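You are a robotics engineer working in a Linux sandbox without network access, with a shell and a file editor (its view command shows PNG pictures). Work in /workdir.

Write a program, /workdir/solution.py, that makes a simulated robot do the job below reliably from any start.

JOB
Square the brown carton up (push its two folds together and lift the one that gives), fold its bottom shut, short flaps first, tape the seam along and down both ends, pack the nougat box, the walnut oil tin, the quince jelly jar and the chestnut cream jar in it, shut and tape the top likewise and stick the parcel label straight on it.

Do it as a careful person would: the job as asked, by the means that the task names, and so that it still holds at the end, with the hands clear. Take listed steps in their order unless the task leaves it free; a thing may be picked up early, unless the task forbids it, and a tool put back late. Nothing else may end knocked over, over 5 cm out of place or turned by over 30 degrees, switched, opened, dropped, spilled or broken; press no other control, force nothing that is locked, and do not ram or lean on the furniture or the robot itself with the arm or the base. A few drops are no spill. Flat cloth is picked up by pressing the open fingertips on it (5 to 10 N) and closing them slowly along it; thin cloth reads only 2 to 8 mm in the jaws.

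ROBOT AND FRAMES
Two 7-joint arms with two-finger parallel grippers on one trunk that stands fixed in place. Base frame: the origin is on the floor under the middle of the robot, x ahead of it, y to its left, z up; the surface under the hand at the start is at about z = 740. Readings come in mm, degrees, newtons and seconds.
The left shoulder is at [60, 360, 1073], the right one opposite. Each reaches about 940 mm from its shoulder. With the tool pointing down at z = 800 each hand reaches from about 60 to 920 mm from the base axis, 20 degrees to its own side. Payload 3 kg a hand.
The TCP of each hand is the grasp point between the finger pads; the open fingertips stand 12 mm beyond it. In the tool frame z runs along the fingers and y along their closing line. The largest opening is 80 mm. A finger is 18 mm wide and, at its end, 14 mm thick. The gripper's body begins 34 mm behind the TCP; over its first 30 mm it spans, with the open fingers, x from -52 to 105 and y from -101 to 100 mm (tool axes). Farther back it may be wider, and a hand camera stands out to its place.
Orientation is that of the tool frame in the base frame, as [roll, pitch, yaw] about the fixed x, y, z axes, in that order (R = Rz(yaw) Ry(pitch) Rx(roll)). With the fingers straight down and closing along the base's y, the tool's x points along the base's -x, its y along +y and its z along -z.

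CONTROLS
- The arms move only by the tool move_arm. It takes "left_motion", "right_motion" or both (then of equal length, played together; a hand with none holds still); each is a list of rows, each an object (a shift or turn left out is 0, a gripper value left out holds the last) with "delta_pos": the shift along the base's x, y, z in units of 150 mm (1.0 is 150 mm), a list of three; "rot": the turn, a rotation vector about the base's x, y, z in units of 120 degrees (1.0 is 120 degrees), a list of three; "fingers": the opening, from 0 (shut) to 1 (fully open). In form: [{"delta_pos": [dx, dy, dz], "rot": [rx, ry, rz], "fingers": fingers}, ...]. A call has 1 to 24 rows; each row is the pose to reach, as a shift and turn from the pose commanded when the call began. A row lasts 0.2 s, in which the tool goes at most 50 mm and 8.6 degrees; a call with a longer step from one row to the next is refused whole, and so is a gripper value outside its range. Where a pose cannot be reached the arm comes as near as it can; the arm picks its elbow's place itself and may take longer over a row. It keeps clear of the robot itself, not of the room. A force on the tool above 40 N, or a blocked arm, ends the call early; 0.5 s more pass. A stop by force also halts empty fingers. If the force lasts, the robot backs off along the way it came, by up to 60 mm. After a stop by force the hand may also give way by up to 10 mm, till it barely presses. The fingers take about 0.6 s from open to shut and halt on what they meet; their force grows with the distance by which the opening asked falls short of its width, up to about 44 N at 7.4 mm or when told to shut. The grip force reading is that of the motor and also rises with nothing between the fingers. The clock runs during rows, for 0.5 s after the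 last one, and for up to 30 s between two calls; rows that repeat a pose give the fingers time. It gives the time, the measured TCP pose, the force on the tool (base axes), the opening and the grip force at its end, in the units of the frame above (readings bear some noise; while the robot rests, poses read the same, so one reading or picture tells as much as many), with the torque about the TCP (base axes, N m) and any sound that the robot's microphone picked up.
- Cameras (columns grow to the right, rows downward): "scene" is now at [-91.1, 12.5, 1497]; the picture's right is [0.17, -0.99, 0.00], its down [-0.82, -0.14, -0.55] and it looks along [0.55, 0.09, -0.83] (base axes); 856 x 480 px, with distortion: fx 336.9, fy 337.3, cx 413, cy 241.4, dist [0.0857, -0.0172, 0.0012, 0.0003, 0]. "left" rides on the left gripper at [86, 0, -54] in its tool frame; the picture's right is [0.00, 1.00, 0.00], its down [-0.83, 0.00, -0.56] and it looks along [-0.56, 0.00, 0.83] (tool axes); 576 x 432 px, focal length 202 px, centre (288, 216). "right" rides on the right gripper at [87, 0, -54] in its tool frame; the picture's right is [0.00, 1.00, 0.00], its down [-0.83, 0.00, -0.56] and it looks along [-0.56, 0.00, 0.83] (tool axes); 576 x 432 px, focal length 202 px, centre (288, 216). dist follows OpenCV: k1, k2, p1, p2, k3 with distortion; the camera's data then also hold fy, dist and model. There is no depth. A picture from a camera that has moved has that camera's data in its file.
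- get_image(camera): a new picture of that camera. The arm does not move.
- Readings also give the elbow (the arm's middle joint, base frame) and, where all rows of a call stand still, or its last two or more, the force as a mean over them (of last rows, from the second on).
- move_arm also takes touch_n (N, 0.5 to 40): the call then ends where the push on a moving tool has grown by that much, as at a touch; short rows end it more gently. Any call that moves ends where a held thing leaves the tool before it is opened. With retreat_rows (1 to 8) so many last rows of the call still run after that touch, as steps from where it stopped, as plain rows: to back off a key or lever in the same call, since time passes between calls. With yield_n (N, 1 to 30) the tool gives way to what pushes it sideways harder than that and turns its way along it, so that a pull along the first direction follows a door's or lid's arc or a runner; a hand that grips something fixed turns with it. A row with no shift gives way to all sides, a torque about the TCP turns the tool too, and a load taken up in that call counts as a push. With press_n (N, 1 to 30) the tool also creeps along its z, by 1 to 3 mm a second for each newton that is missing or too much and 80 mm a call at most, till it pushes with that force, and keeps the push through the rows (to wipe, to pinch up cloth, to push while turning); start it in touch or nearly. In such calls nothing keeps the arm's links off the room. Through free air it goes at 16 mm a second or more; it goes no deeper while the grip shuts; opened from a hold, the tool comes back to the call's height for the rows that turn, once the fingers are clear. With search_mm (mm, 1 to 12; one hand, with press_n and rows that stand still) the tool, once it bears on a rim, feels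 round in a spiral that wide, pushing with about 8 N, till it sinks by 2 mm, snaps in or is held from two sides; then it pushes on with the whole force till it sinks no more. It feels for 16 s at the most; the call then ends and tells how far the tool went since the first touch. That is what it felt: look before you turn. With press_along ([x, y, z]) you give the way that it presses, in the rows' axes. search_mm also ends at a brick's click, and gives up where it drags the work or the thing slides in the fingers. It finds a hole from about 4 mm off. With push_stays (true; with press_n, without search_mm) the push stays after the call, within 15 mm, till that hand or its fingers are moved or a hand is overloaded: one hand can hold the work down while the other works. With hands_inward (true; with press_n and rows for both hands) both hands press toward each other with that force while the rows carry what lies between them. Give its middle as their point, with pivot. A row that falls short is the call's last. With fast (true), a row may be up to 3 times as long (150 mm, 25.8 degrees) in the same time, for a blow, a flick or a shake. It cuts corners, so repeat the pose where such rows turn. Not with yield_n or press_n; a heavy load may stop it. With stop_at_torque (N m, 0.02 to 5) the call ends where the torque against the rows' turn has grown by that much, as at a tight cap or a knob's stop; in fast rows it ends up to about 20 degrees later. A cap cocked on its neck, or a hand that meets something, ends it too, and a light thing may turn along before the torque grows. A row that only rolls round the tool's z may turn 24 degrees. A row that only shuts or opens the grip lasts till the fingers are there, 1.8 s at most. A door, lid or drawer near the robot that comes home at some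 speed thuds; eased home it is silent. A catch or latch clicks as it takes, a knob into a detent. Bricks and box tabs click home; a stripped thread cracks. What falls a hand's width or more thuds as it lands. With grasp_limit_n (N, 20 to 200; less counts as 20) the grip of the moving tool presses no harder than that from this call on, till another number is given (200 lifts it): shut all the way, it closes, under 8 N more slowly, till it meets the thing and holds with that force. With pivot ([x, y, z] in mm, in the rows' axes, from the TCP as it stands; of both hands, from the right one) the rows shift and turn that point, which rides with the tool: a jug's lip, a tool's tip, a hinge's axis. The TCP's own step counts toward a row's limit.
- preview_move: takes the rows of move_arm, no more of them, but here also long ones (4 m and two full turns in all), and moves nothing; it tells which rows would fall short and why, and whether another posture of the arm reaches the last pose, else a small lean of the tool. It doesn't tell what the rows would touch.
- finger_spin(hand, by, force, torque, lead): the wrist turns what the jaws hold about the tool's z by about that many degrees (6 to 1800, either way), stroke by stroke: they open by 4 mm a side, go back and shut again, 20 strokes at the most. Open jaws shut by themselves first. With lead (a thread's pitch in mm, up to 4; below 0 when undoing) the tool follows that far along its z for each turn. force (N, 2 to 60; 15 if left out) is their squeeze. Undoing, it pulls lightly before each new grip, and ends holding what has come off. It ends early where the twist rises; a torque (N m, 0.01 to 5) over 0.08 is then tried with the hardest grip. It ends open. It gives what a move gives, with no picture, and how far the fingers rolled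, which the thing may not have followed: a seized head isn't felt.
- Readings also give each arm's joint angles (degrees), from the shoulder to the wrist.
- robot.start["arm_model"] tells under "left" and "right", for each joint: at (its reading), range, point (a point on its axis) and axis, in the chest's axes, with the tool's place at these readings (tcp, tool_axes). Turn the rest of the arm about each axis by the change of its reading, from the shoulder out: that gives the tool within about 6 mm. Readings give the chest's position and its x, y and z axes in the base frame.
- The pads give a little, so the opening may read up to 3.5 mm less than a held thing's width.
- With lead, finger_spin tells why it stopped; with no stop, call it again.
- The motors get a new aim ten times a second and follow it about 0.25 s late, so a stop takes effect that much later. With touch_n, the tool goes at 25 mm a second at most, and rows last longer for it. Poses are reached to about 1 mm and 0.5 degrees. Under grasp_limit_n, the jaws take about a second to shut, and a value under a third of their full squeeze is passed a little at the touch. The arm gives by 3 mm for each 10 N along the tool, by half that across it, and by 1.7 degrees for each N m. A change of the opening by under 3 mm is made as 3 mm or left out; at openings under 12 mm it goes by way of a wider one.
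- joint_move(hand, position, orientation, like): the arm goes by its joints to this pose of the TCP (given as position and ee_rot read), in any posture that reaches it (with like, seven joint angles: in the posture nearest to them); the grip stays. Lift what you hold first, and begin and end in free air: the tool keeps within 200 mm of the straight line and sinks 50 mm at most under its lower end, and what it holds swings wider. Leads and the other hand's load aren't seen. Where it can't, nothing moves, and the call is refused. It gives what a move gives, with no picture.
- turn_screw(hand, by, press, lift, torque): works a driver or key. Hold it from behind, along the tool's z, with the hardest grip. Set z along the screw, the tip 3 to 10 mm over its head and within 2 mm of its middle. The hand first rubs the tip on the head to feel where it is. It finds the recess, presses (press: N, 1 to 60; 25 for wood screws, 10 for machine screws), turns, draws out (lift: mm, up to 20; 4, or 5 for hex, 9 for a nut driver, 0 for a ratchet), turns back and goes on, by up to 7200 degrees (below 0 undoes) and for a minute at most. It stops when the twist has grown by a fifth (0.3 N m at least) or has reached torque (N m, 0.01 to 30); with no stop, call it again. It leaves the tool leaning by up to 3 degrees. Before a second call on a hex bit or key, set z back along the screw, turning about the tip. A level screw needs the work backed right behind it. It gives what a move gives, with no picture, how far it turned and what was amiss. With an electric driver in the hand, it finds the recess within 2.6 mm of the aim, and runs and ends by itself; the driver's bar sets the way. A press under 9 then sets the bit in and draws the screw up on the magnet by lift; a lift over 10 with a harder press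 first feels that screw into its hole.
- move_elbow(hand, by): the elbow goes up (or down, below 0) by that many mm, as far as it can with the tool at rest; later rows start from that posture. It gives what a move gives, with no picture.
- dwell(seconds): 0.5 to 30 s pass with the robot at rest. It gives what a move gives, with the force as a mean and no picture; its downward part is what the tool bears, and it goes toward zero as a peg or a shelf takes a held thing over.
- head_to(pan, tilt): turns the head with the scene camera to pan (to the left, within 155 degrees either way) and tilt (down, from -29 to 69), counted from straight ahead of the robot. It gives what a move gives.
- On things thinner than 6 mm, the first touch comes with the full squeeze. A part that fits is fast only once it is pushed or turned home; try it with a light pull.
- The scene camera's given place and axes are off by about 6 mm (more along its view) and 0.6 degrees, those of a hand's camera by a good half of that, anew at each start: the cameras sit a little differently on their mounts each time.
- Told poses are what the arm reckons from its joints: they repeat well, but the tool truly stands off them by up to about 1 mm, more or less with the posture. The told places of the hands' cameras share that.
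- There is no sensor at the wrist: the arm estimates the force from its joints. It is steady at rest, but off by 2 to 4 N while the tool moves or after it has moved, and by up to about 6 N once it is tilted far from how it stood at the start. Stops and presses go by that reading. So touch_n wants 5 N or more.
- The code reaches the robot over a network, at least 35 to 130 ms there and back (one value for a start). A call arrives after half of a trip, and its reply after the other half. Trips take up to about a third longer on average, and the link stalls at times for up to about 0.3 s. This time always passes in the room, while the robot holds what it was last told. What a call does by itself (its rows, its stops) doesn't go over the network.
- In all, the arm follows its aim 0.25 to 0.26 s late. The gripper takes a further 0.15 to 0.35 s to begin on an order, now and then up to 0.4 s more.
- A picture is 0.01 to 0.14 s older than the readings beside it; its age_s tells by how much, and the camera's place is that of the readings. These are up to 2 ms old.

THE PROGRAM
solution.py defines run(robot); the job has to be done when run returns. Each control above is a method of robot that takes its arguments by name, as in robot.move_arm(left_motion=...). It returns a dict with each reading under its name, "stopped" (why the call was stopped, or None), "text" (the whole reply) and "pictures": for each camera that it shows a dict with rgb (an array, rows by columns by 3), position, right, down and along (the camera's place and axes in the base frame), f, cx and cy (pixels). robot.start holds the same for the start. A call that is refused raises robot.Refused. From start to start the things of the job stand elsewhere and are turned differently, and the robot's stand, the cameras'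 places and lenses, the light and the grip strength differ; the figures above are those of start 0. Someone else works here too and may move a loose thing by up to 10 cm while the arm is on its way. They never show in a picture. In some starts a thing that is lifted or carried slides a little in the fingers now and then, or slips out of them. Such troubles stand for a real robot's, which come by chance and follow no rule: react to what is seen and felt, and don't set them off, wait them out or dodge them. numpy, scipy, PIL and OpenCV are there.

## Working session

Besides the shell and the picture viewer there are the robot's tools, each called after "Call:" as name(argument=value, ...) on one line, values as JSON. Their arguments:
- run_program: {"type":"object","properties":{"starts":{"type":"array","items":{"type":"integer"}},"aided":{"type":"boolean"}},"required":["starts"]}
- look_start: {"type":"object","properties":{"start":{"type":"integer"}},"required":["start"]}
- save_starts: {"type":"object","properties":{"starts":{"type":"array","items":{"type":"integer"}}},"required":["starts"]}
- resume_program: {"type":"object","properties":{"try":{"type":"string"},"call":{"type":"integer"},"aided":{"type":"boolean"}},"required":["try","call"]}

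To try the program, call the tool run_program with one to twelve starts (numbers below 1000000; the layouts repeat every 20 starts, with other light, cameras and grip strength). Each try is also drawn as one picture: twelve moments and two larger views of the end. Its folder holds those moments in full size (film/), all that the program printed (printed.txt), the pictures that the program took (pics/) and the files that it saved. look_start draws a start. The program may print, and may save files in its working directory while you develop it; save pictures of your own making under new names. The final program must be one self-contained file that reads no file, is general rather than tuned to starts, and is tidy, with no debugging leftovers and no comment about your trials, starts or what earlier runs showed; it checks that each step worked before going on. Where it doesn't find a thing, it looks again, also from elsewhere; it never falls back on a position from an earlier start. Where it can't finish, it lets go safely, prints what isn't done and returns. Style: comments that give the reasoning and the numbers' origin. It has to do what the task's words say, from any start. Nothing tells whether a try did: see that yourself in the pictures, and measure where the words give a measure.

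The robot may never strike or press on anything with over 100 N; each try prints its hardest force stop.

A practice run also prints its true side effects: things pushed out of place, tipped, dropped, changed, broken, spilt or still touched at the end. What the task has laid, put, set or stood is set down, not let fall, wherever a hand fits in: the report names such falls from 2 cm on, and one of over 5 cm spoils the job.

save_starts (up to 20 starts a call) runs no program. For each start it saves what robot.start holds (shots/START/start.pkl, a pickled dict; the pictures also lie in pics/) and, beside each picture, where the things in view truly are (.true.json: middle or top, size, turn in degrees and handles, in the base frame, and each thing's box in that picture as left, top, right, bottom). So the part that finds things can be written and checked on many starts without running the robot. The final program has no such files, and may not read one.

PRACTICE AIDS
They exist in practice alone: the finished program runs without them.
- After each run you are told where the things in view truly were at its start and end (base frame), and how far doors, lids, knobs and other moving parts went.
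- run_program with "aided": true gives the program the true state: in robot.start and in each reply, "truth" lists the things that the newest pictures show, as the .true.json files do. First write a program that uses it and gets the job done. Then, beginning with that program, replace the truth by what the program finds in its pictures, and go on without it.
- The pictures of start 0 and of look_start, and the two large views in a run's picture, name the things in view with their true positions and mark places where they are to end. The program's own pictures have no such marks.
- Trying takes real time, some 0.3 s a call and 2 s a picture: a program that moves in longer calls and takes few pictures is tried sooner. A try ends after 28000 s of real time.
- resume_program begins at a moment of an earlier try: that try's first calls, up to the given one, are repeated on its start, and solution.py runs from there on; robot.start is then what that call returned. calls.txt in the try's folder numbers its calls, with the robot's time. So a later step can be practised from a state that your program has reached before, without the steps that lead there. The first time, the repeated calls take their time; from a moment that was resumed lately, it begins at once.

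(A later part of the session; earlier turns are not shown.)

View /workdir/v/a.png

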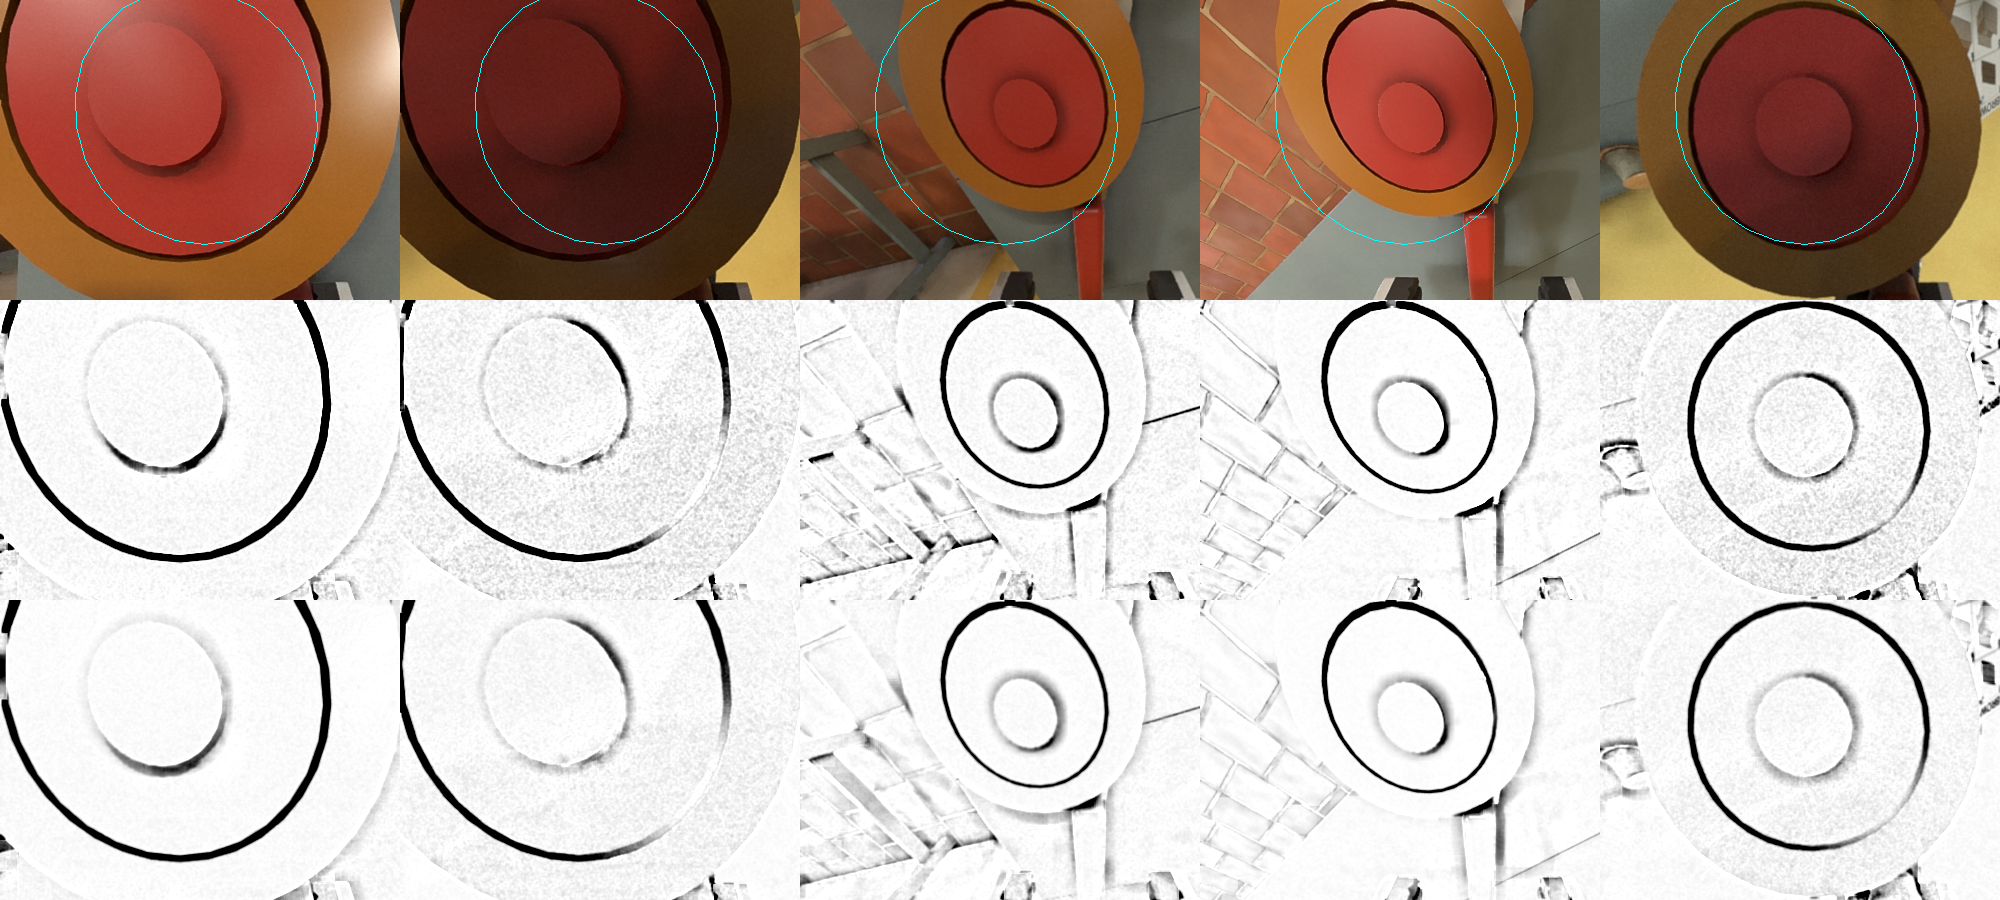

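```bash
cd /workdir && wc -l src/* && cat src/c_things.py
```

```text
   471 src/a_motion.py
   234 src/b_sight.py
   344 src/c_things.py
  1078 src/d_job.py
    13 src/e_run.py
  2140 total

# ------------------------------------------------------------------------------------------------------ things
# Sizes are in mm, as measured on the things themselves. Heights count from the table.

CARD, FLAP = 3.5, 75.5           # the card's thickness and a flap's length
HALF_LONG, HALF_SHORT = 110, 75  # half the carton's inside
SIDES = ('front', 'right', 'back', 'left')                  # the walls as the robot sees them; front and back are long


class Carton:
    """The carton as last seen: u runs along its seam to the right, v across it away from the robot.

    It lies on a long wall, its upper flaps towards the robot, or stands on its lower flaps, open or shut. skew is
    the angle between its walls (2 when flat); flaps are the upper flaps' angles, from 0 (upright) inward.
    """

    def __init__(self, foot, yaw, lying, shut_below=False, shut_above=False, skew=90, flaps=(0, 0, 0, 0)):
        self.foot, self.yaw, self.lying, self.skew = level(foot), yaw, lying, skew
        self.shut_below, self.shut_above, self.flaps = shut_below, shut_above, vec(*[90] * 4 if shut_above else flaps)
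        self.u, self.v = heading(yaw), heading(yaw + 90)
        self.axes = np.column_stack([self.u, Z, -self.v] if lying else [self.u, self.v, Z])
        self.middle = self.foot + Z * (CARD + HALF_SHORT * sind(skew) if lying else 52.3 if shut_below else 126)
        self.top = self.middle + Z * (51 + CARD)            # the middle of the seam, once shut

    def but(self, **changes):
        names = ('foot', 'yaw', 'lying', 'shut_below', 'shut_above', 'skew', 'flaps')
        return Carton(**{**{name: getattr(self, name) for name in names}, **changes})

    def wall(self, side):
        """The middle of a wall's inner face, the way along it, its outward normal, half its length and height."""
        k, across = SIDES.index(side), self.axes @ heading(self.skew)
        sign = 1 if k < 2 else -1
        if k % 2:
            return (self.middle + sign * HALF_LONG * self.u, across, sign * np.cross(across, self.axes[:, 2]),
                    HALF_SHORT, 47)                         # a short flap shuts under the long ones
        return self.middle - sign * HALF_SHORT * across, self.u, -sign * self.axes[:, 1], HALF_LONG, 51

    def flap(self, side):
        return self.flaps[SIDES.index(side)]

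    def on_flap(self, side, angle, length=FLAP, depth=CARD):
        """A point on the middle line of an upper flap, so far from its hinge and outside its inner face."""
        middle, _, out, _, height = self.wall(side)
        return middle + self.axes[:, 2] * (height + length * cosd(angle) + depth * sind(angle)) + out * (
            depth * cosd(angle) - length * sind(angle))

    def block(self):
        """The box that it fills."""
        points = np.vstack(self.shape()['card'])
        return Block((points.max(0) + points.min(0)) / 2, np.ptp(points, axis=0)).put(self.foot, self.yaw)

    def parts(self):
        parts, up = [], self.axes[:, 2]
        for side, upper in zip(SIDES, self.flaps):
            middle, along, out, half, height = self.wall(side)
            parts.append(middle + box((-half, half), (0, CARD), (-height, height)) @ np.array([along, out, up]))
            for end, angle in ((up, upper), (-up, 90 * self.shut_below)):
                axes = np.array([along, out * cosd(angle) + end * sind(angle), end * cosd(angle) - out * sind(angle)])
                parts.append(middle + end * height + box((CARD - half, half - CARD), (0, CARD), (0, FLAP)) @ axes)
        return parts

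    def shape(self):
        """Its looks in its own axes."""
        return {'card': [part - Z * TABLE for part in self.but(foot=(0, 0), yaw=0).parts()]}


# A kind of thing: the box that it fills, the yaws that it may have, and its looks.
Kind = namedtuple('Kind', 'body yaws shape')
LEAFLET, FEEDER, GUN = 'leaflet', 'label feeder', 'tape gun'
GOODS = NOUGAT, TIN, QUINCE, CHESTNUT = 'nougat box', 'walnut oil tin', 'quince jelly jar', 'chestnut cream jar'
LABEL_END, LABEL_HEIGHT = -71, 75                           # the label's free end on the feeder
LABEL = box((-30, 30), (LABEL_END, LABEL_END + 90), (LABEL_HEIGHT - 0.3, LABEL_HEIGHT))
HUB = drum(37, 10, 36, (53, 54))                            # the tape gun's red hub
KINDS = {
    LEAFLET: Kind(Block((0, 33, 103), (422, 120, 305), turn(X, -31)), range(-120, -59, 3),
                  {'paper': [np.vstack([box((-211, 211), [-96], [3]), box((211, -211), [59], [265])])]}),
    FEEDER: Kind(Block((0, 0, 37.5), (120, 143, 75)), range(-135, -44, 5),
                 {'paper': [LABEL], 'dark': [box((-60, 60), (-47, 71), (0, 74))]}),
    GUN: Kind(Block((0, 0, 29), (307, 125, 58)), range(-180, 180, 6),
              {'red': [box((-151, -22), (-28, -7), (12, 41)), HUB]}),
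    NOUGAT: Kind(Block((0, 0, 17), (85, 45, 34)), range(0, 180, 6),
                 {'paper': [box((-42.5, 42.5), (-22.5, 22.5), (32, 34))]}),
    TIN: Kind(Block((0, 0, 33.5), (52, 36, 67)), range(0, 360, 12),      # its top and three sides: one has a label
              {'green': list(box((-25, 25), (-17, 17), (0, 56))[[[1, 5, 7, 3], [0, 1, 3, 2], [4, 6, 7, 5], [2, 3, 7, 6]]])}),
    QUINCE: Kind(Block((0, 0, 31), (48, 48, 62)), [0], {'red lid': [drum(0, 0, 22.7, (49, 62))]}),
    CHESTNUT: Kind(Block((0, 0, 31), (48, 48, 62)), [0], {'yellow': [drum(0, 0, 22, (50, 62))]}),
}


def tumbled(name, R, height, shape):
    """A thing turned by R about its middle, which is then at that height; shape gives its looks before the turn."""
    body = KINDS[name].body
    shape = {colour: [(part - body.centre) @ R.T + Z * height for part in parts] for colour, parts in shape.items()}
    return Kind(Block(Z * height, 2 * body.half, R), range(-180, 180, 6), shape)


# A thing that has slipped from the hand may come to rest in another stance than the usual one, which is the first.
# The gun may lie upturned, or stand on edge: on its tail and its roll, or on its tail and its roller.
STANCES = {name: [kind] for name, kind in KINDS.items()}
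# Upturned, its side plate hides all of the roll but a crescent of tape, and a part of the hub.
STANCES[GUN].append(tumbled(GUN, turn(X, 180), 29, {
    'red': [box((-151, -40), (-28, -7), (12, 41)), HUB[HUB[:, 1] > 22] - Z * 48],
    'tape': [np.array([vec(37, 10, z) + r * heading(a + b) for b in (0, 15, 30) for r, z in ((36, 6), (53, 6), (53, 54))])
             for a in range(15, 165, 30)]}))
STANCES[GUN] += [tumbled(GUN, R, height, {'red': [box((-151, -30), (-28, -7), (12, 41))],
                                          'tape': [drum(37, 10, 53, (6, 54))]})
                 for R, height in ((turn(Y, -21) @ turn(X, -90), 50), (turn(Y, -6.5) @ turn(X, 90), 45))]
for jar in (QUINCE, CHESTNUT):                              # a jar may lie on its side
    (colour, lid), = KINDS[jar].shape.items()
    STANCES[jar].append(tumbled(jar, turn(Y, 93), 26, {colour: lid, 'warm': lid + [drum(0, 0, 23, (3, 39))]}))
CLEARLY = 0.42                   # things in plain view fit better than this, and look-alikes worse
CAMERAS = ('scene',) + HANDS


def outline(shape, numbers):
    """A shape's first colour, which has the sharpest edges, for a thing at [x, y, yaw]."""
    colour = next(iter(shape))
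    return {colour: put(shape[colour], numbers, numbers[2])}


def slipped(grip, numbers):
    """A grip on the gun (the hand's pose in the gun's axes) after a slide along it and up, and a swing."""
    return grip[0] + vec(numbers[0], 0, numbers[1]), turn(Y, numbers[2]) @ grip[1]


def camera_of(picture):
    return vec(*picture['position']), np.column_stack([picture[axis] for axis in ('right', 'down', 'along')])


class Eyes:
    """Finds things and keeps the rig's list of them up to date."""

    def __init__(self, rig):
        self.rig, self.things, self.table, self.views = rig, rig.things, None, []
        self.lost = set()                                   # things that may lie anywhere and any way up
        self.screen = np.zeros((0, 3))                      # the carton's bulk, behind which they may hide
        self.errors, self.table_tones, self.mounts = {name: np.zeros(6) for name in CAMERAS}, {}, {}
        for hand in HANDS:                                  # so that a hand sees in the same frame as it moves
            (p, R), (position, axes) = rig.pose(hand), camera_of(rig.reply['pictures'][hand])
            self.mounts[hand] = R.T @ (position - p), R.T @ axes

    def view(self, name):
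        rig = self.rig
        rig.call('dwell', seconds=0.5)                      # a picture is up to 0.14 s old: the arm must have settled
        picture = rig.robot.get_image(camera=name)['pictures'][name]
        told = camera_of(picture)
        if name in HANDS:
            p, R = rig.aim[name] = rig.pose(name)
            told = p + R @ self.mounts[name][0], R @ self.mounts[name][1]
        view = View(name, picture, told, self.errors[name])
        for hand in HANDS:
            if hand == name:                                # the fingers begin at row 268, the body at row 365
                gap = max(0, int(0.85 * rig.width(hand)) - 8)
                view.clear[365:] = view.clear[268:, :288 - gap] = view.clear[268:, 288 + gap:] = 0
                continue
            centres, radii = rig.arms[hand].balls(rig.joints(hand))
            view.hide([centre + box(*[(-r, r)] * 3) * 0.9 for centre, r in zip(centres[0], radii)])
            view.hide([rig.arms[hand].points[0] + box((-90, 90), (-80, 80), (-330, 0))])
        if name not in self.table_tones:
            self.table_tones[name] = view.table_tone()
        view.tones -= np.float32(self.table_tones[name])
        return view

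    def glance(self, hand, point, camera):
        """A view with the fingers down over a point and the camera on the given side; none if there is no way."""
        pose = self.rig.arms[hand].within((point, leaning(camera)), 770)
        if self.rig.room([at_height(pose, CLEAR), pose], hand_points(80)) < 15 or not self.rig.ease(**{hand: [pose]}):
            return []
        self.rig.prepare(fingers=80, **{hand: [pose]})
        self.rig.move(**{hand: pose})
        return [self.view(hand)]

    def overview(self, point, spread=300):
        """Views from the head and from a hand on either side of a point."""
        rig = self.rig
        for hand in HANDS:
            with suppress(Trouble):
                rig.rise(hand)
        leftward = point[1] > np.mean([rig.aim[hand][0][1] for hand in HANDS])
        for hand in HANDS if leftward else HANDS[::-1]:     # the leading hand makes room for the other
            spot = vec(max(point[0] - 70, 400), point[1] + (spread if hand == 'left' else -spread), CLEAR)
            with suppress(Trouble):
                rig.prepare(**{hand: [rig.arms[hand].within((spot, leaning(-X)))]})
        self.views = [self.view(name) for name in CAMERAS]
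        return self.views

    def narrowed(self, view, name):
        """For a lost thing: the floor and the goods, which may look like it, are painted over, and the carton is a gap."""
        keep = view.covered(Plan(self.table.foot, self.table.half[:2], 10).points.reshape(-1, 3))
        for good in set(GOODS) & set(self.things) - {name}:
            keep *= 1 - view.covered(self.things[good].points())
        card = view.covered(self.screen) * (view.mask('card') > view.mask(next(iter(KINDS[name].shape))) + 0.3)
        view = copy(view)
        view.tones, view.clear, view.masks = view.tones * keep[..., None], view.clear * (1 - card), {}
        return view

    def spot(self, name, views, near=None, reach=130, sure=0.3, also=()):
        """Looks for a thing in these views, near a place or all over the table; True if it is there."""
        others = [thing for other, thing in self.things.items() if other != name] + list(also)
        views = [self.narrowed(view, name) for view in views] if name in self.lost and near is None else views

        def allowed(points):
            feet = points * (1, 1, 0) + Z * (TABLE + 5)
            return (self.table.distance(feet) < 0) & np.all([thing.distance(feet) > 10 for thing in others], 0)

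        def fit(stance):
            kind, around = STANCES[name][stance], near
            if near is None:                                # this is rough, as the outline changes across the table
                around = search(views, kind.shape, self.table.foot, self.table.half[:2], kind.yaws, allowed)[0]
            foot, yaw, score = search(views, kind.shape, around, reach, kind.yaws, allowed)
            numbers, found = adjust(views, lambda n: outline(kind.shape, n), [*foot[:2], yaw], [10, 10, 6])
            note('  check' if also else '  spot', name, numbers, round(score, 2), round(found, 2), *versus(self, name, numbers), *[stance] * (name in self.lost))
            return score * (found > sure - 0.1), kind.body.put(numbers, numbers[2], stance)

        score, thing = max(map(fit, range(len(STANCES[name]) if name in self.lost else 1)), key=lambda pair: pair[0])
        if score > sure:
            self.things[name] = thing
        return score > sure

    def find(self, name, views):
        """Finds a thing in these views, else in others from all along the table."""
        last = self.things.get(name, self.table).foot
        if name in self.things and name not in self.lost and self.spot(name, views, last):
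            return self.things[name]
        places = sorted((vec(self.table.foot[0] - 150, y, TABLE) for y in (150, -150, -450)),
                        key=lambda place: distance(place, last))
        looks = []
        for views in chain([views], (self.overview(place, 200) for place in places)):
            if self.spot(name, views, sure=CLEARLY):
                return self.things[name]
            looks.append(views)
        if any(self.spot(name, views, sure=sure) for sure in (0.36, 0.3) for views in looks):
            return self.things[name]                        # it is partly hidden; a closer look precedes any grip
        raise Trouble(f'the {name} is nowhere to be seen')

    def fit_carton(self, views, guesses, reach, yaws):
        """The carton that explains the views best, starting from these guesses, and how much of it was found."""
        fits = [(search(views, guess.shape(), guess.foot, reach, guess.yaw + yaws), guess) for guess in guesses]
        (foot, yaw, score), carton = max(fits, key=lambda fit: fit[0][2])
        carton, expected = carton.but(foot=foot, yaw=yaw), carton.flaps

        def carton_at(n):
            return carton.but(foot=n, yaw=n[2], skew=n[3], flaps=n[4:])

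        def merit(k, angle):
            """A flap shows by the outline and by its three free edges; one that is hidden stays as expected."""
            parts = carton.but(flaps=np.where(np.arange(4) == k, angle, carton.flaps)).parts()
            _, along, _, half, _ = carton.wall(SIDES[k])
            rim = [carton.on_flap(SIDES[k], angle, length, CARD / 2) + along * (half - CARD) * end
                   for length, end in ((15, -1), (FLAP, -1), (FLAP, 1), (15, 1))]
            return sum(view.agreement('card', parts) + 700 * sum(map(view.contrast, rim, rim[1:]))
                       for view in views) - 3 * abs(angle - expected[k])

        for flap_doubt in (2, 6):
            numbers, found = adjust(views, lambda n: {'card': carton_at(n).parts()},
                                    [*carton.foot[:2], carton.yaw, carton.skew, *carton.flaps],
                                    [10, 10, 4, 4] + [flap_doubt] * 4)
            carton = carton_at(numbers)
            for k in (0, 1, 2, 3, 0, 2) * (flap_doubt == 2 and not carton.lying and not carton.shut_above):
                carton.flaps[k] = max(range(-60, 93, 2), key=lambda angle: merit(k, angle))
        note('  carton', numbers, round(score, 2), round(found, 2), *versus(self, 'carton', carton))
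        return carton, min(score, found)

    def carton(self, *guesses):
        """The carton as it stands now; the guesses say how it may stand."""
        for spread, reach, swing in ((300, 130, 20), (220, 300, 44), (380, 300, 44)):
            views = self.overview(guesses[0].foot, spread)
            carton, quality = self.fit_carton(views, guesses, reach, np.arange(-swing, swing + 1, 4))
            if quality > 0.5:
                self.screen = carton.block().points(50)
                for name in KINDS:                          # someone may have moved them
                    if name in self.things:
                        self.spot(name, views, self.things[name].foot, sure=CLEARLY, also=[carton.block()])
                return carton
        raise Trouble('the carton does not look as it should')

    def gun_in_hand(self, grip):
        """How far the gun has slid (along it, up) and swung in the right hand's grip, from its hub's outline."""
        view, hand = self.view('right'), self.rig.aim['right']

        def hub(numbers):
            p, R = compose(hand, inverse(slipped(grip, numbers)))
            return {'red': [HUB @ R.T + p]}

        numbers, found = adjust([view], hub, [0, 0, 0], [4, 1, 6], reaches=(40, 24, 12, 6, 4))
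        note('  hub', numbers, round(found, 2))
        if found < 0.18:
            raise Trouble('the tape gun does not sit in the hand as it should')
        return numbers

    @staticmethod
    def taped(views, start, end, across):
        """True if tape shows along a line on the carton: it is much less blue than the card beside it."""
        points = np.linspace(start, end, 15)[:, None] + np.outer((-50, -9, 9, 50), across)
        seen = np.zeros(len(points), bool)
        for view in views:
            pixels = view.project(points)
            blue = view.sample(view.tones[..., 1], pixels)
            less = blue[:, [0, 3]].mean(1) - blue[:, 1:3].mean(1)
            seen |= (less > 0.18) & (view.sample(view.clear, pixels).min(1) > 0.99)
            note('    tape', view.name, np.round(np.percentile(less, [0, 20, 50, 100]) * 100), view.sample(view.clear, pixels).min(1).mean().round(1))
        return seen.mean() > 0.75

    def survey(self):
        """Finds everything and learns from that how the cameras sit on their mounts; gives the flat carton."""
        self.rig.park(*HANDS)
        self.rig.call('head_to', pan=-12, tilt=52)          # at the middle of the arms' common reach
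        views = [self.view(name) for name in CAMERAS]
        middle = search(views, {'table': [box((-360, 360), (-700, 700), (-1, 0))]}, vec(700, -200), 300, [0])[0]
        self.table = Block((0, 0, 0), (720, 1400, 2000)).put(middle, 0)
        self.things['oddments'] = Block((250, -535, 60), (110, 170, 120)).put(middle, 0)  # in the far right corner
        guess = Carton(middle - X * 180, -90, lying=True, skew=2)
        flat, quality = self.fit_carton(views, [guess], 300, np.arange(-44, 45, 4))
        flat = flat if quality > 0.5 else self.carton(guess)
        for name in KINDS:
            self.find(name, views)
        # Views with the wrist turned three ways, far and near, tell a shift of a camera from a turn.
        marks = [FEEDER, NOUGAT, GUN]
        feeder, nougat, gun = (self.things[name].foot for name in marks)
        for hand, far, near in (('right', flat.foot, [gun]), ('left', (flat.foot + feeder) / 2, [feeder, nougat])):
            self.rig.park(HANDS[hand == 'left'])
            for camera in (-X, Y, -Y):
                views += self.glance(hand, level(far, 1000), camera)
            for point in near:
                views += self.glance(hand, level(point, 900), -X)
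        shapes = [flat.but(skew=2, flaps=[0] * 4).shape()] + [KINDS[name].shape for name in marks]

        def scene(n):
            parts = {}
            for shape, numbers in zip(shapes, n[18:].reshape(-1, 3)):
                for colour, more in outline(shape, numbers).items():
                    parts[colour] = parts.get(colour, []) + more
            return parts

        places = [(*thing.foot[:2], thing.yaw) for thing in [flat] + [self.things[name] for name in marks]]
        doubts = np.repeat([7, 0.6, 3.5, 0.35, 3.5, 0.35], 3)             # the mounts' stated errors
        numbers, found = adjust(views, scene, np.r_[np.zeros(18), np.ravel(places)], np.r_[doubts, [15, 15, 4] * 4],
                                lambda n, view: n[6 * CAMERAS.index(view.name):][:6], (14, 10, 6, 4, 3, 3))
        note('calibrated', numbers[:18], round(found, 2))
        for name, error in zip(CAMERAS, numbers[:18].reshape(3, 6)):
            self.errors[name][:] = error
        for name in KINDS:                                  # anew, as an arm may have hidden a good at first
            self.spot(name, views, None if name in GOODS else self.things[name].foot, 60)
        return Carton(numbers[18:], numbers[20], lying=True, skew=2)
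```

```bash
cd /workdir && cat src/b_sight.py && cat dev/hubtest.py && ls runs | tail -15
```

```text
# ------------------------------------------------------------------------------------------------------- sight
# A thing is found by its outline: its shape is a list of convex parts (arrays of corners), its colour a box in
# (log red/green, log blue/green, log green), counted from the table's colour so that light and cast drop out.
# The last number says how far from the box a colour still counts in part.

ANY = (-9, 9)
COLOURS = {
    'table': [((-0.08, 0.06), (-0.08, 0.1), (-0.45, 0.3), 0.2)],
    'card': [((0.25, 0.45), (-0.65, -0.3), ANY, 0.36), ((0.4, 0.62), (-1.4, -0.6), ANY, 0.36)],     # bare or taped
    'tape': [((0.4, 0.85), (-1.4, -0.55), ANY, 0.3)],
    'red': [((0.9, 2.5), (-0.6, 0.2), ANY, 0.7)],
    'red lid': [((0.9, 2.5), (-0.6, 0.2), (-1.1, 9), 0.7), ((0.3, 0.9), (-0.12, 0.2), (-0.3, 9), 0.2)],  # or glare
    'yellow': [((0.12, 0.32), (-1.1, -0.55), (-0.1, 9), 0.4)],
    'green': [((-0.9, -0.18), (-1.3, -0.35), ANY, 0.35)],
    'warm': [((0.1, 2.5), (-2, -0.15), ANY, 0.2)],          # a jar's jam, lid and label
    'paper': [((0.0, 0.2), (-0.25, 0.0), (0.4, 9), 0.35)],
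    'dark': [((-0.15, 0.12), (-0.15, 0.25), (-9, -0.65), 0.4)],
}


def turned_away(pixels):
    """A part with four corners is a single face: it shows only from the side on which they run anticlockwise."""
    return len(pixels) == 4 and cv2.contourArea(np.float32(pixels), oriented=True) > 0


class View:
    """A picture, freed of distortion, with its camera."""

    def __init__(self, name, picture, told, error):
        self.name, self.told, self.error = name, told, error
        self.focal, self.centre = vec(picture['f'], picture.get('fy', picture['f'])), vec(picture['cx'], picture['cy'])
        rgb = np.asarray(picture['rgb'], np.float32)
        if 'dist' in picture:
            lens = np.array([[self.focal[0], 0, self.centre[0]], [0, self.focal[1], self.centre[1]], [0, 0, 1]])
            rgb = cv2.undistort(rgb, lens, vec(*picture['dist']))
        self.clear = (rgb.max(2) > 0).astype(np.float32)
        logs = np.log(cv2.GaussianBlur(rgb, (0, 0), 0.7) + 4)
        self.tones = np.dstack([logs[..., 0] - logs[..., 1], logs[..., 2] - logs[..., 1], logs[..., 1]])
        self.rgb, self.masks = rgb, {}

    def camera(self, error=None):
        """The camera's place and axes, corrected by a shift (mm) and a turn (degrees) in its own axes."""
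        error, (position, axes) = self.error if error is None else error, self.told
        return position + axes @ error[:3], axes @ Rotation.from_rotvec(error[3:], degrees=True).as_matrix()

    def project(self, points, error=None):
        position, axes = self.camera(error)
        seen = (points - position) @ axes
        return seen[..., :2] / np.maximum(seen[..., 2:], 10) * self.focal + self.centre - 0.5

    def covered(self, part):
        """The pixels that a convex part covers, as far as it lies before the camera."""
        (position, axes), filled = self.camera(), np.zeros(self.clear.shape, np.uint8)
        part = part[(part - position) @ axes[:, 2] > 20]
        if len(part):
            cv2.fillConvexPoly(filled, cv2.convexHull(np.int32(np.round(self.project(part) * 8))), 1, shift=3)
        return filled

    def hide(self, parts):
        """Marks what lies behind these parts of the robot as unknown."""
        position, axes = self.camera()
        for part in parts:
            if ((part - position) @ axes[:, 2]).min() > 20:
                self.clear *= 1 - self.covered(part)

    def sample(self, image, pixels):
        return cv2.remap(image, pixels.astype(np.float32), None, cv2.INTER_LINEAR)

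    def table_tone(self):
        """The table is the coolest colour in the stretch that it covers wherever it stands."""
        pixels = self.project(Plan(vec(700, -100, TABLE), (200, 550), 10).points)
        tones = self.sample(self.tones, pixels)[self.sample(self.clear, pixels) > 0.99]
        tones = tones[tones[:, 2] > np.median(tones[:, 2]) - 0.4]
        warmth = tones[:, 0] - tones[:, 1]
        return np.median(tones[warmth < np.percentile(warmth, 40)], 0)

    def mask(self, colour):
        """How well each pixel fits a colour, from 0 to 1."""
        if colour not in self.masks:
            fits = []
            for *box, soft in COLOURS[colour]:
                low, high = np.float32(box).T
                off = np.linalg.norm(self.tones - np.clip(self.tones, low, high), axis=2)
                fits.append(np.clip(1 - off / soft, 0, 1))
            self.masks[colour] = np.max(fits, 0)
        return self.masks[colour]

    def edges(self, colour, pixels, parts, reach):
        """Where the picture has a colour's edge near the outline of projected parts.

        Gives the outline's points as mixes of the parts' corners, their outward normals, and how many pixels
        out the edge lies (nan where there is none).
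        """
        firsts = np.cumsum([0] + [len(part) for part in parts])
        filled, mixes, normals = np.zeros(self.clear.shape, np.uint8), [], []
        for first, last in zip(firsts, firsts[1:]):
            if turned_away(pixels[first:last]):
                continue
            hull = first + cv2.convexHull(np.float32(pixels[first:last]), returnPoints=False)[:, 0]
            cv2.fillConvexPoly(filled, np.int32(np.round(pixels[hull] * 8)), 1, shift=3)
            for a, b in zip(hull, np.roll(hull, -1)):
                side = pixels[b] - pixels[a]
                count = min(int(np.linalg.norm(side) / 3 + 0.7), 60)
                for share in (np.arange(count) + 0.5) / max(count, 1):
                    mixes.append(np.zeros(len(pixels)))
                    mixes[-1][[a, b]] = 1 - share, share
                    normals.append(unit([side[1], -side[0]]))
        mixes, normals = np.reshape(mixes, (-1, len(pixels))), np.reshape(normals, (-1, 2))
        steps = np.arange(-reach - 2, reach + 2.1, 0.5)
        lines = (mixes @ pixels)[:, None] + normals[:, None] * steps[:, None]
        if not len(lines):
            return mixes, normals, np.zeros(0)
        outer = self.sample(filled, lines)[:, (steps >= 1.5) & (steps <= 3)].max(1) == 0
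        use = outer & (self.sample(self.clear, lines).min(1) > 0.99)
        profiles = self.sample(self.mask(colour), lines)[use]
        drop = profiles[:, :-8] - profiles[:, 8:]           # over 2 pixels to either side
        slope = np.maximum(profiles[:, 3:-5] - profiles[:, 5:-3], 0)
        best = np.argmax((drop + slope) * (1 - 0.4 * np.abs(steps[4:-4]) / reach), 1)
        weights = slope ** 2 * (np.abs(np.arange(drop.shape[1]) - best[:, None]) <= 4)
        offsets = weights @ steps[4:-4] / (weights.sum(1) + 1e-9)
        return mixes[use], normals[use], np.where(drop[np.arange(len(best)), best] > 0.35, offsets, np.nan)

    def agreement(self, colour, parts):
        """How many more pixels of this colour than of others the parts cover."""
        filled = np.max([self.covered(part) for part in parts], 0)
        return np.clip((self.mask(colour)[filled * self.clear > 0.5] - 0.5) / 0.15, -1, 1).sum()

    def contrast(self, start, end):
        """How much of a line shows as a step in brightness, from 0 to 1; a step by a quarter counts in full."""
        pixels = self.project(np.linspace(start, end, 14)[1:-1])
        lines = pixels[:, None] + np.outer(range(-2, 3), unit(pixels[-1] - pixels[0])[::-1] * (1, -1))
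        light = self.sample(self.tones[..., 2], lines)
        steps = np.abs(light[:, 2:] - light[:, :-2]).max(1) * (self.sample(self.clear, lines).min(1) > 0.99)
        return np.minimum(steps / 0.25, 1).mean()


class Plan:
    """A level grid round a point, on which pictures are laid out as seen from above."""

    def __init__(self, centre, reach, cell):
        xs, ys = (np.arange(-(r // cell), r // cell + 1) * cell for r in reach)
        self.points = centre + np.stack(np.meshgrid(xs, ys, [0], indexing='ij'), -1)[:, :, 0]
        self.centre, self.cell = centre, cell

    def of(self, view, colour):
        """Where a camera sees that colour, and where it can tell at all."""
        pixels = view.project(self.points)
        clear = view.sample(view.clear, pixels)
        return view.sample(view.mask(colour), pixels) * clear, clear

    def shadow(self, view, parts):
        """The cells that parts cover as a camera sees them."""
        eye, cells = view.camera()[0], np.zeros(self.points.shape[:2], np.uint8)
        for part in parts:
            flat = eye + (part - eye) * ((self.centre[2] - eye[2]) / np.minimum(part[:, 2:] - eye[2], -20))
            corners = (flat - self.points[0, 0])[:, 1::-1] / self.cell
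            if not turned_away(corners):
                cv2.fillConvexPoly(cells, cv2.convexHull(np.int32(np.round(corners * 8))), 1, shift=3)
        return cells


def put(parts, foot, yaw):
    """Parts given in a thing's own axes, with that thing standing at a place."""
    return [part @ turn(Z, yaw).T + level(foot) for part in parts]


def box(xs, ys, zs):
    return np.stack(np.meshgrid(xs, ys, zs, indexing='ij'), -1).reshape(-1, 3).astype(float)


def drum(x, y, radius, zs):
    return np.array([vec(x, y, z) + radius * heading(a) for z in zs for a in range(0, 360, 15)])


def search(views, shape, around, reach, yaws, allowed=None):
    """The place and yaw near a point at which a shape ({colour: parts}) fits best, and how well (up to 1).

    The shape's outline is slid over the plan view: inside it the colour counts for, just outside against.
    """
    corners = np.vstack([part for parts in shape.values() for part in parts])
    size = np.linalg.norm(corners[:, :2], axis=1).max()
    cell, height = np.clip(size / 30, 2, 5), corners[:, 2].mean()
    span = cell * ((size + np.ptp(corners[:, 2]) + 25) // cell)
    reach = cell * (np.broadcast_to(reach, 2) // cell)
    small, large, spots = (Plan(level(around, TABLE + height), r, cell) for r in
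                           ((span + 0.1,) * 2, reach + span + 0.1, reach + 0.1))
    plans = {(view, colour): large.of(view, colour) for view in views for colour in shape}
    veto = 0 if allowed is None else 9 * ~allowed(spots.points)
    best = (-np.inf, None, None)
    for yaw in yaws:
        score = seen = 0
        for (view, colour), (plan, clear) in plans.items():
            inside = small.shadow(view, put(shape[colour], around, yaw))
            rim = cv2.dilate(inside, np.ones((9, 9), np.uint8)) - inside
            weights = np.float32(inside / max(inside.sum(), 1) - rim / max(rim.sum(), 1))
            score += cv2.matchTemplate(plan, weights, cv2.TM_CCORR)
            seen += cv2.matchTemplate(clear, np.abs(weights), cv2.TM_CCORR)
        score = score / np.maximum(seen / 2, len(shape)) - veto
        if score.max() > best[0]:
            best = score.max(), level(spots.points[np.unravel_index(score.argmax(), score.shape)]), yaw
    return best[1], best[2], best[0]


def adjust(views, shape_of, start, doubt, errors_of=None, reaches=(8, 5, 3, 3)):
    """Draws a shape's outline onto the edges in the pictures by adjusting the numbers that it depends on.

    doubt says how far each number may be off. Gives the numbers and the share of the outline that was found.
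    """
    def pixels_of(numbers):
        shape = shape_of(numbers)
        return shape, {(view, colour): view.project(np.vstack(parts), errors_of and errors_of(numbers, view))
                       for view in views for colour, parts in shape.items()}

    start, doubt = vec(*start), vec(*doubt)
    numbers, found = start.copy(), 0
    for reach in reaches:
        shape, pixels = pixels_of(numbers)
        nudged = [pixels_of(numbers + nudge)[1] for nudge in np.diag(doubt * 0.01)]
        slopes, offsets = [], []
        for key, corners in pixels.items():
            mixes, normals, offset = key[0].edges(key[1], corners, shape[key[1]], reach)
            slopes.append(np.array([((mixes @ (n[key] - corners)) * normals).sum(1) * 100 for n in nudged]).T)
            offsets.append(offset)
        slopes, offsets = np.vstack(slopes), np.concatenate(offsets)
        seen, change = ~np.isnan(offsets), np.zeros(len(start))
        slopes, offsets, drift = slopes[seen], offsets[seen], (numbers - start) / doubt
        for scale in reach * vec(1, 0.5, 0.3, 0.2, 0.2):    # stray edges count less and less
            weighted = slopes.T / (1 + ((offsets - slopes @ change) / scale) ** 2) ** 2
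            change = np.linalg.solve(weighted @ slopes + np.eye(len(start)), weighted @ offsets - drift)
        numbers += change * doubt
        found = np.sum(np.abs(offsets - slopes @ change) < 1.2) / max(len(seen), 12)
    return numbers, found

exec(open('/workdir/dev/V.py').read())
from multiprocessing import Pool
cv2.setNumThreads(1)
C=pickle.load(open('/workdir/dev/hubcorpus.pkl','rb'))
MOUNT=vec(86.5,0,-54),np.column_stack([(0,1,0),(-.829,0,-.559),(-.559,0,.829)])
def ringmask(v,k=9,depth=.3):
    light=v.tones[...,0]+v.tones[...,2]
    return 1-np.clip(cv2.morphologyEx(light,cv2.MORPH_BLACKHAT,np.ones((k,k),np.uint8))/depth,0,1)
def one(a):
    r,L=a; out=[]; lying=None
    first=sorted(glob.glob('/workdir/runs/%s/pics/*_right.png'%r),key=lambda p:int(os.path.basename(p).split('_')[0]))[1]; j=json.load(open(first[:-3]+'json'))
    tone=View('right',dict(j,rgb=np.array(Image.open(first).convert('RGB'))),camera_of(j),np.zeros(6)).table_tone()
    for p,j in L:
        v=View('right',dict(j,rgb=np.array(Image.open(p).convert('RGB'))),MOUNT,np.zeros(6)); v.tones-=np.float32(tone)
        v.clear[365:]=v.clear[268:,:278]=v.clear[268:,298:]=0; v.masks['ring']=ringmask(v); res=[]
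        def hub(n):
            q,R=inverse(slipped(WORK_GRIP,n)); return {'ring':[((HUB-vec(37,10,54))@turn(X,n[4]).T+vec(37,10+n[3],54))@R.T+q]}
        if j['along'][2]<-.95:
            lying,found=adjust([v],hub,[0]*5,[4,4,2,4,2],reaches=(40,24,12,6,4)); res=[*lying,found,1]
        elif lying is None: continue
        else:
            n,found=adjust([v],hub,lying,[4,1,6,.3,.3],reaches=(40,24,12,6,4)); res=[*(n-lying),found,0]
        out.append((r,int(os.path.basename(p).split('_')[0]),np.array(res),j['position'][2]))
    return out
if __name__=='__main__':
    with Pool(2) as p: R=sum(p.map(one,list(C.items())),[])
    A=np.array([r[2] for r in R]); np.set_printoptions(precision=2)
    for k in(1,0): B=A[A[:,6]==k]; print(len(B),'found',np.percentile(B[:,5],[0,1,5,20,50]),'\n',np.percentile(B[:,:5],[1,10,50,90,99],axis=0).T)
    for r in R:
        if r[2][5]<.5 or not r[2][6] and np.abs(r[2][:3]).max()>4: print(r[0],r[1],r[2])
109_start89
109_start90
109_start99
110_start100
110_start101
110_start102
110_start103
110_start104
110_start105
110_start106
110_start107
110_start112
110_start114
110_start115
110_start119
```

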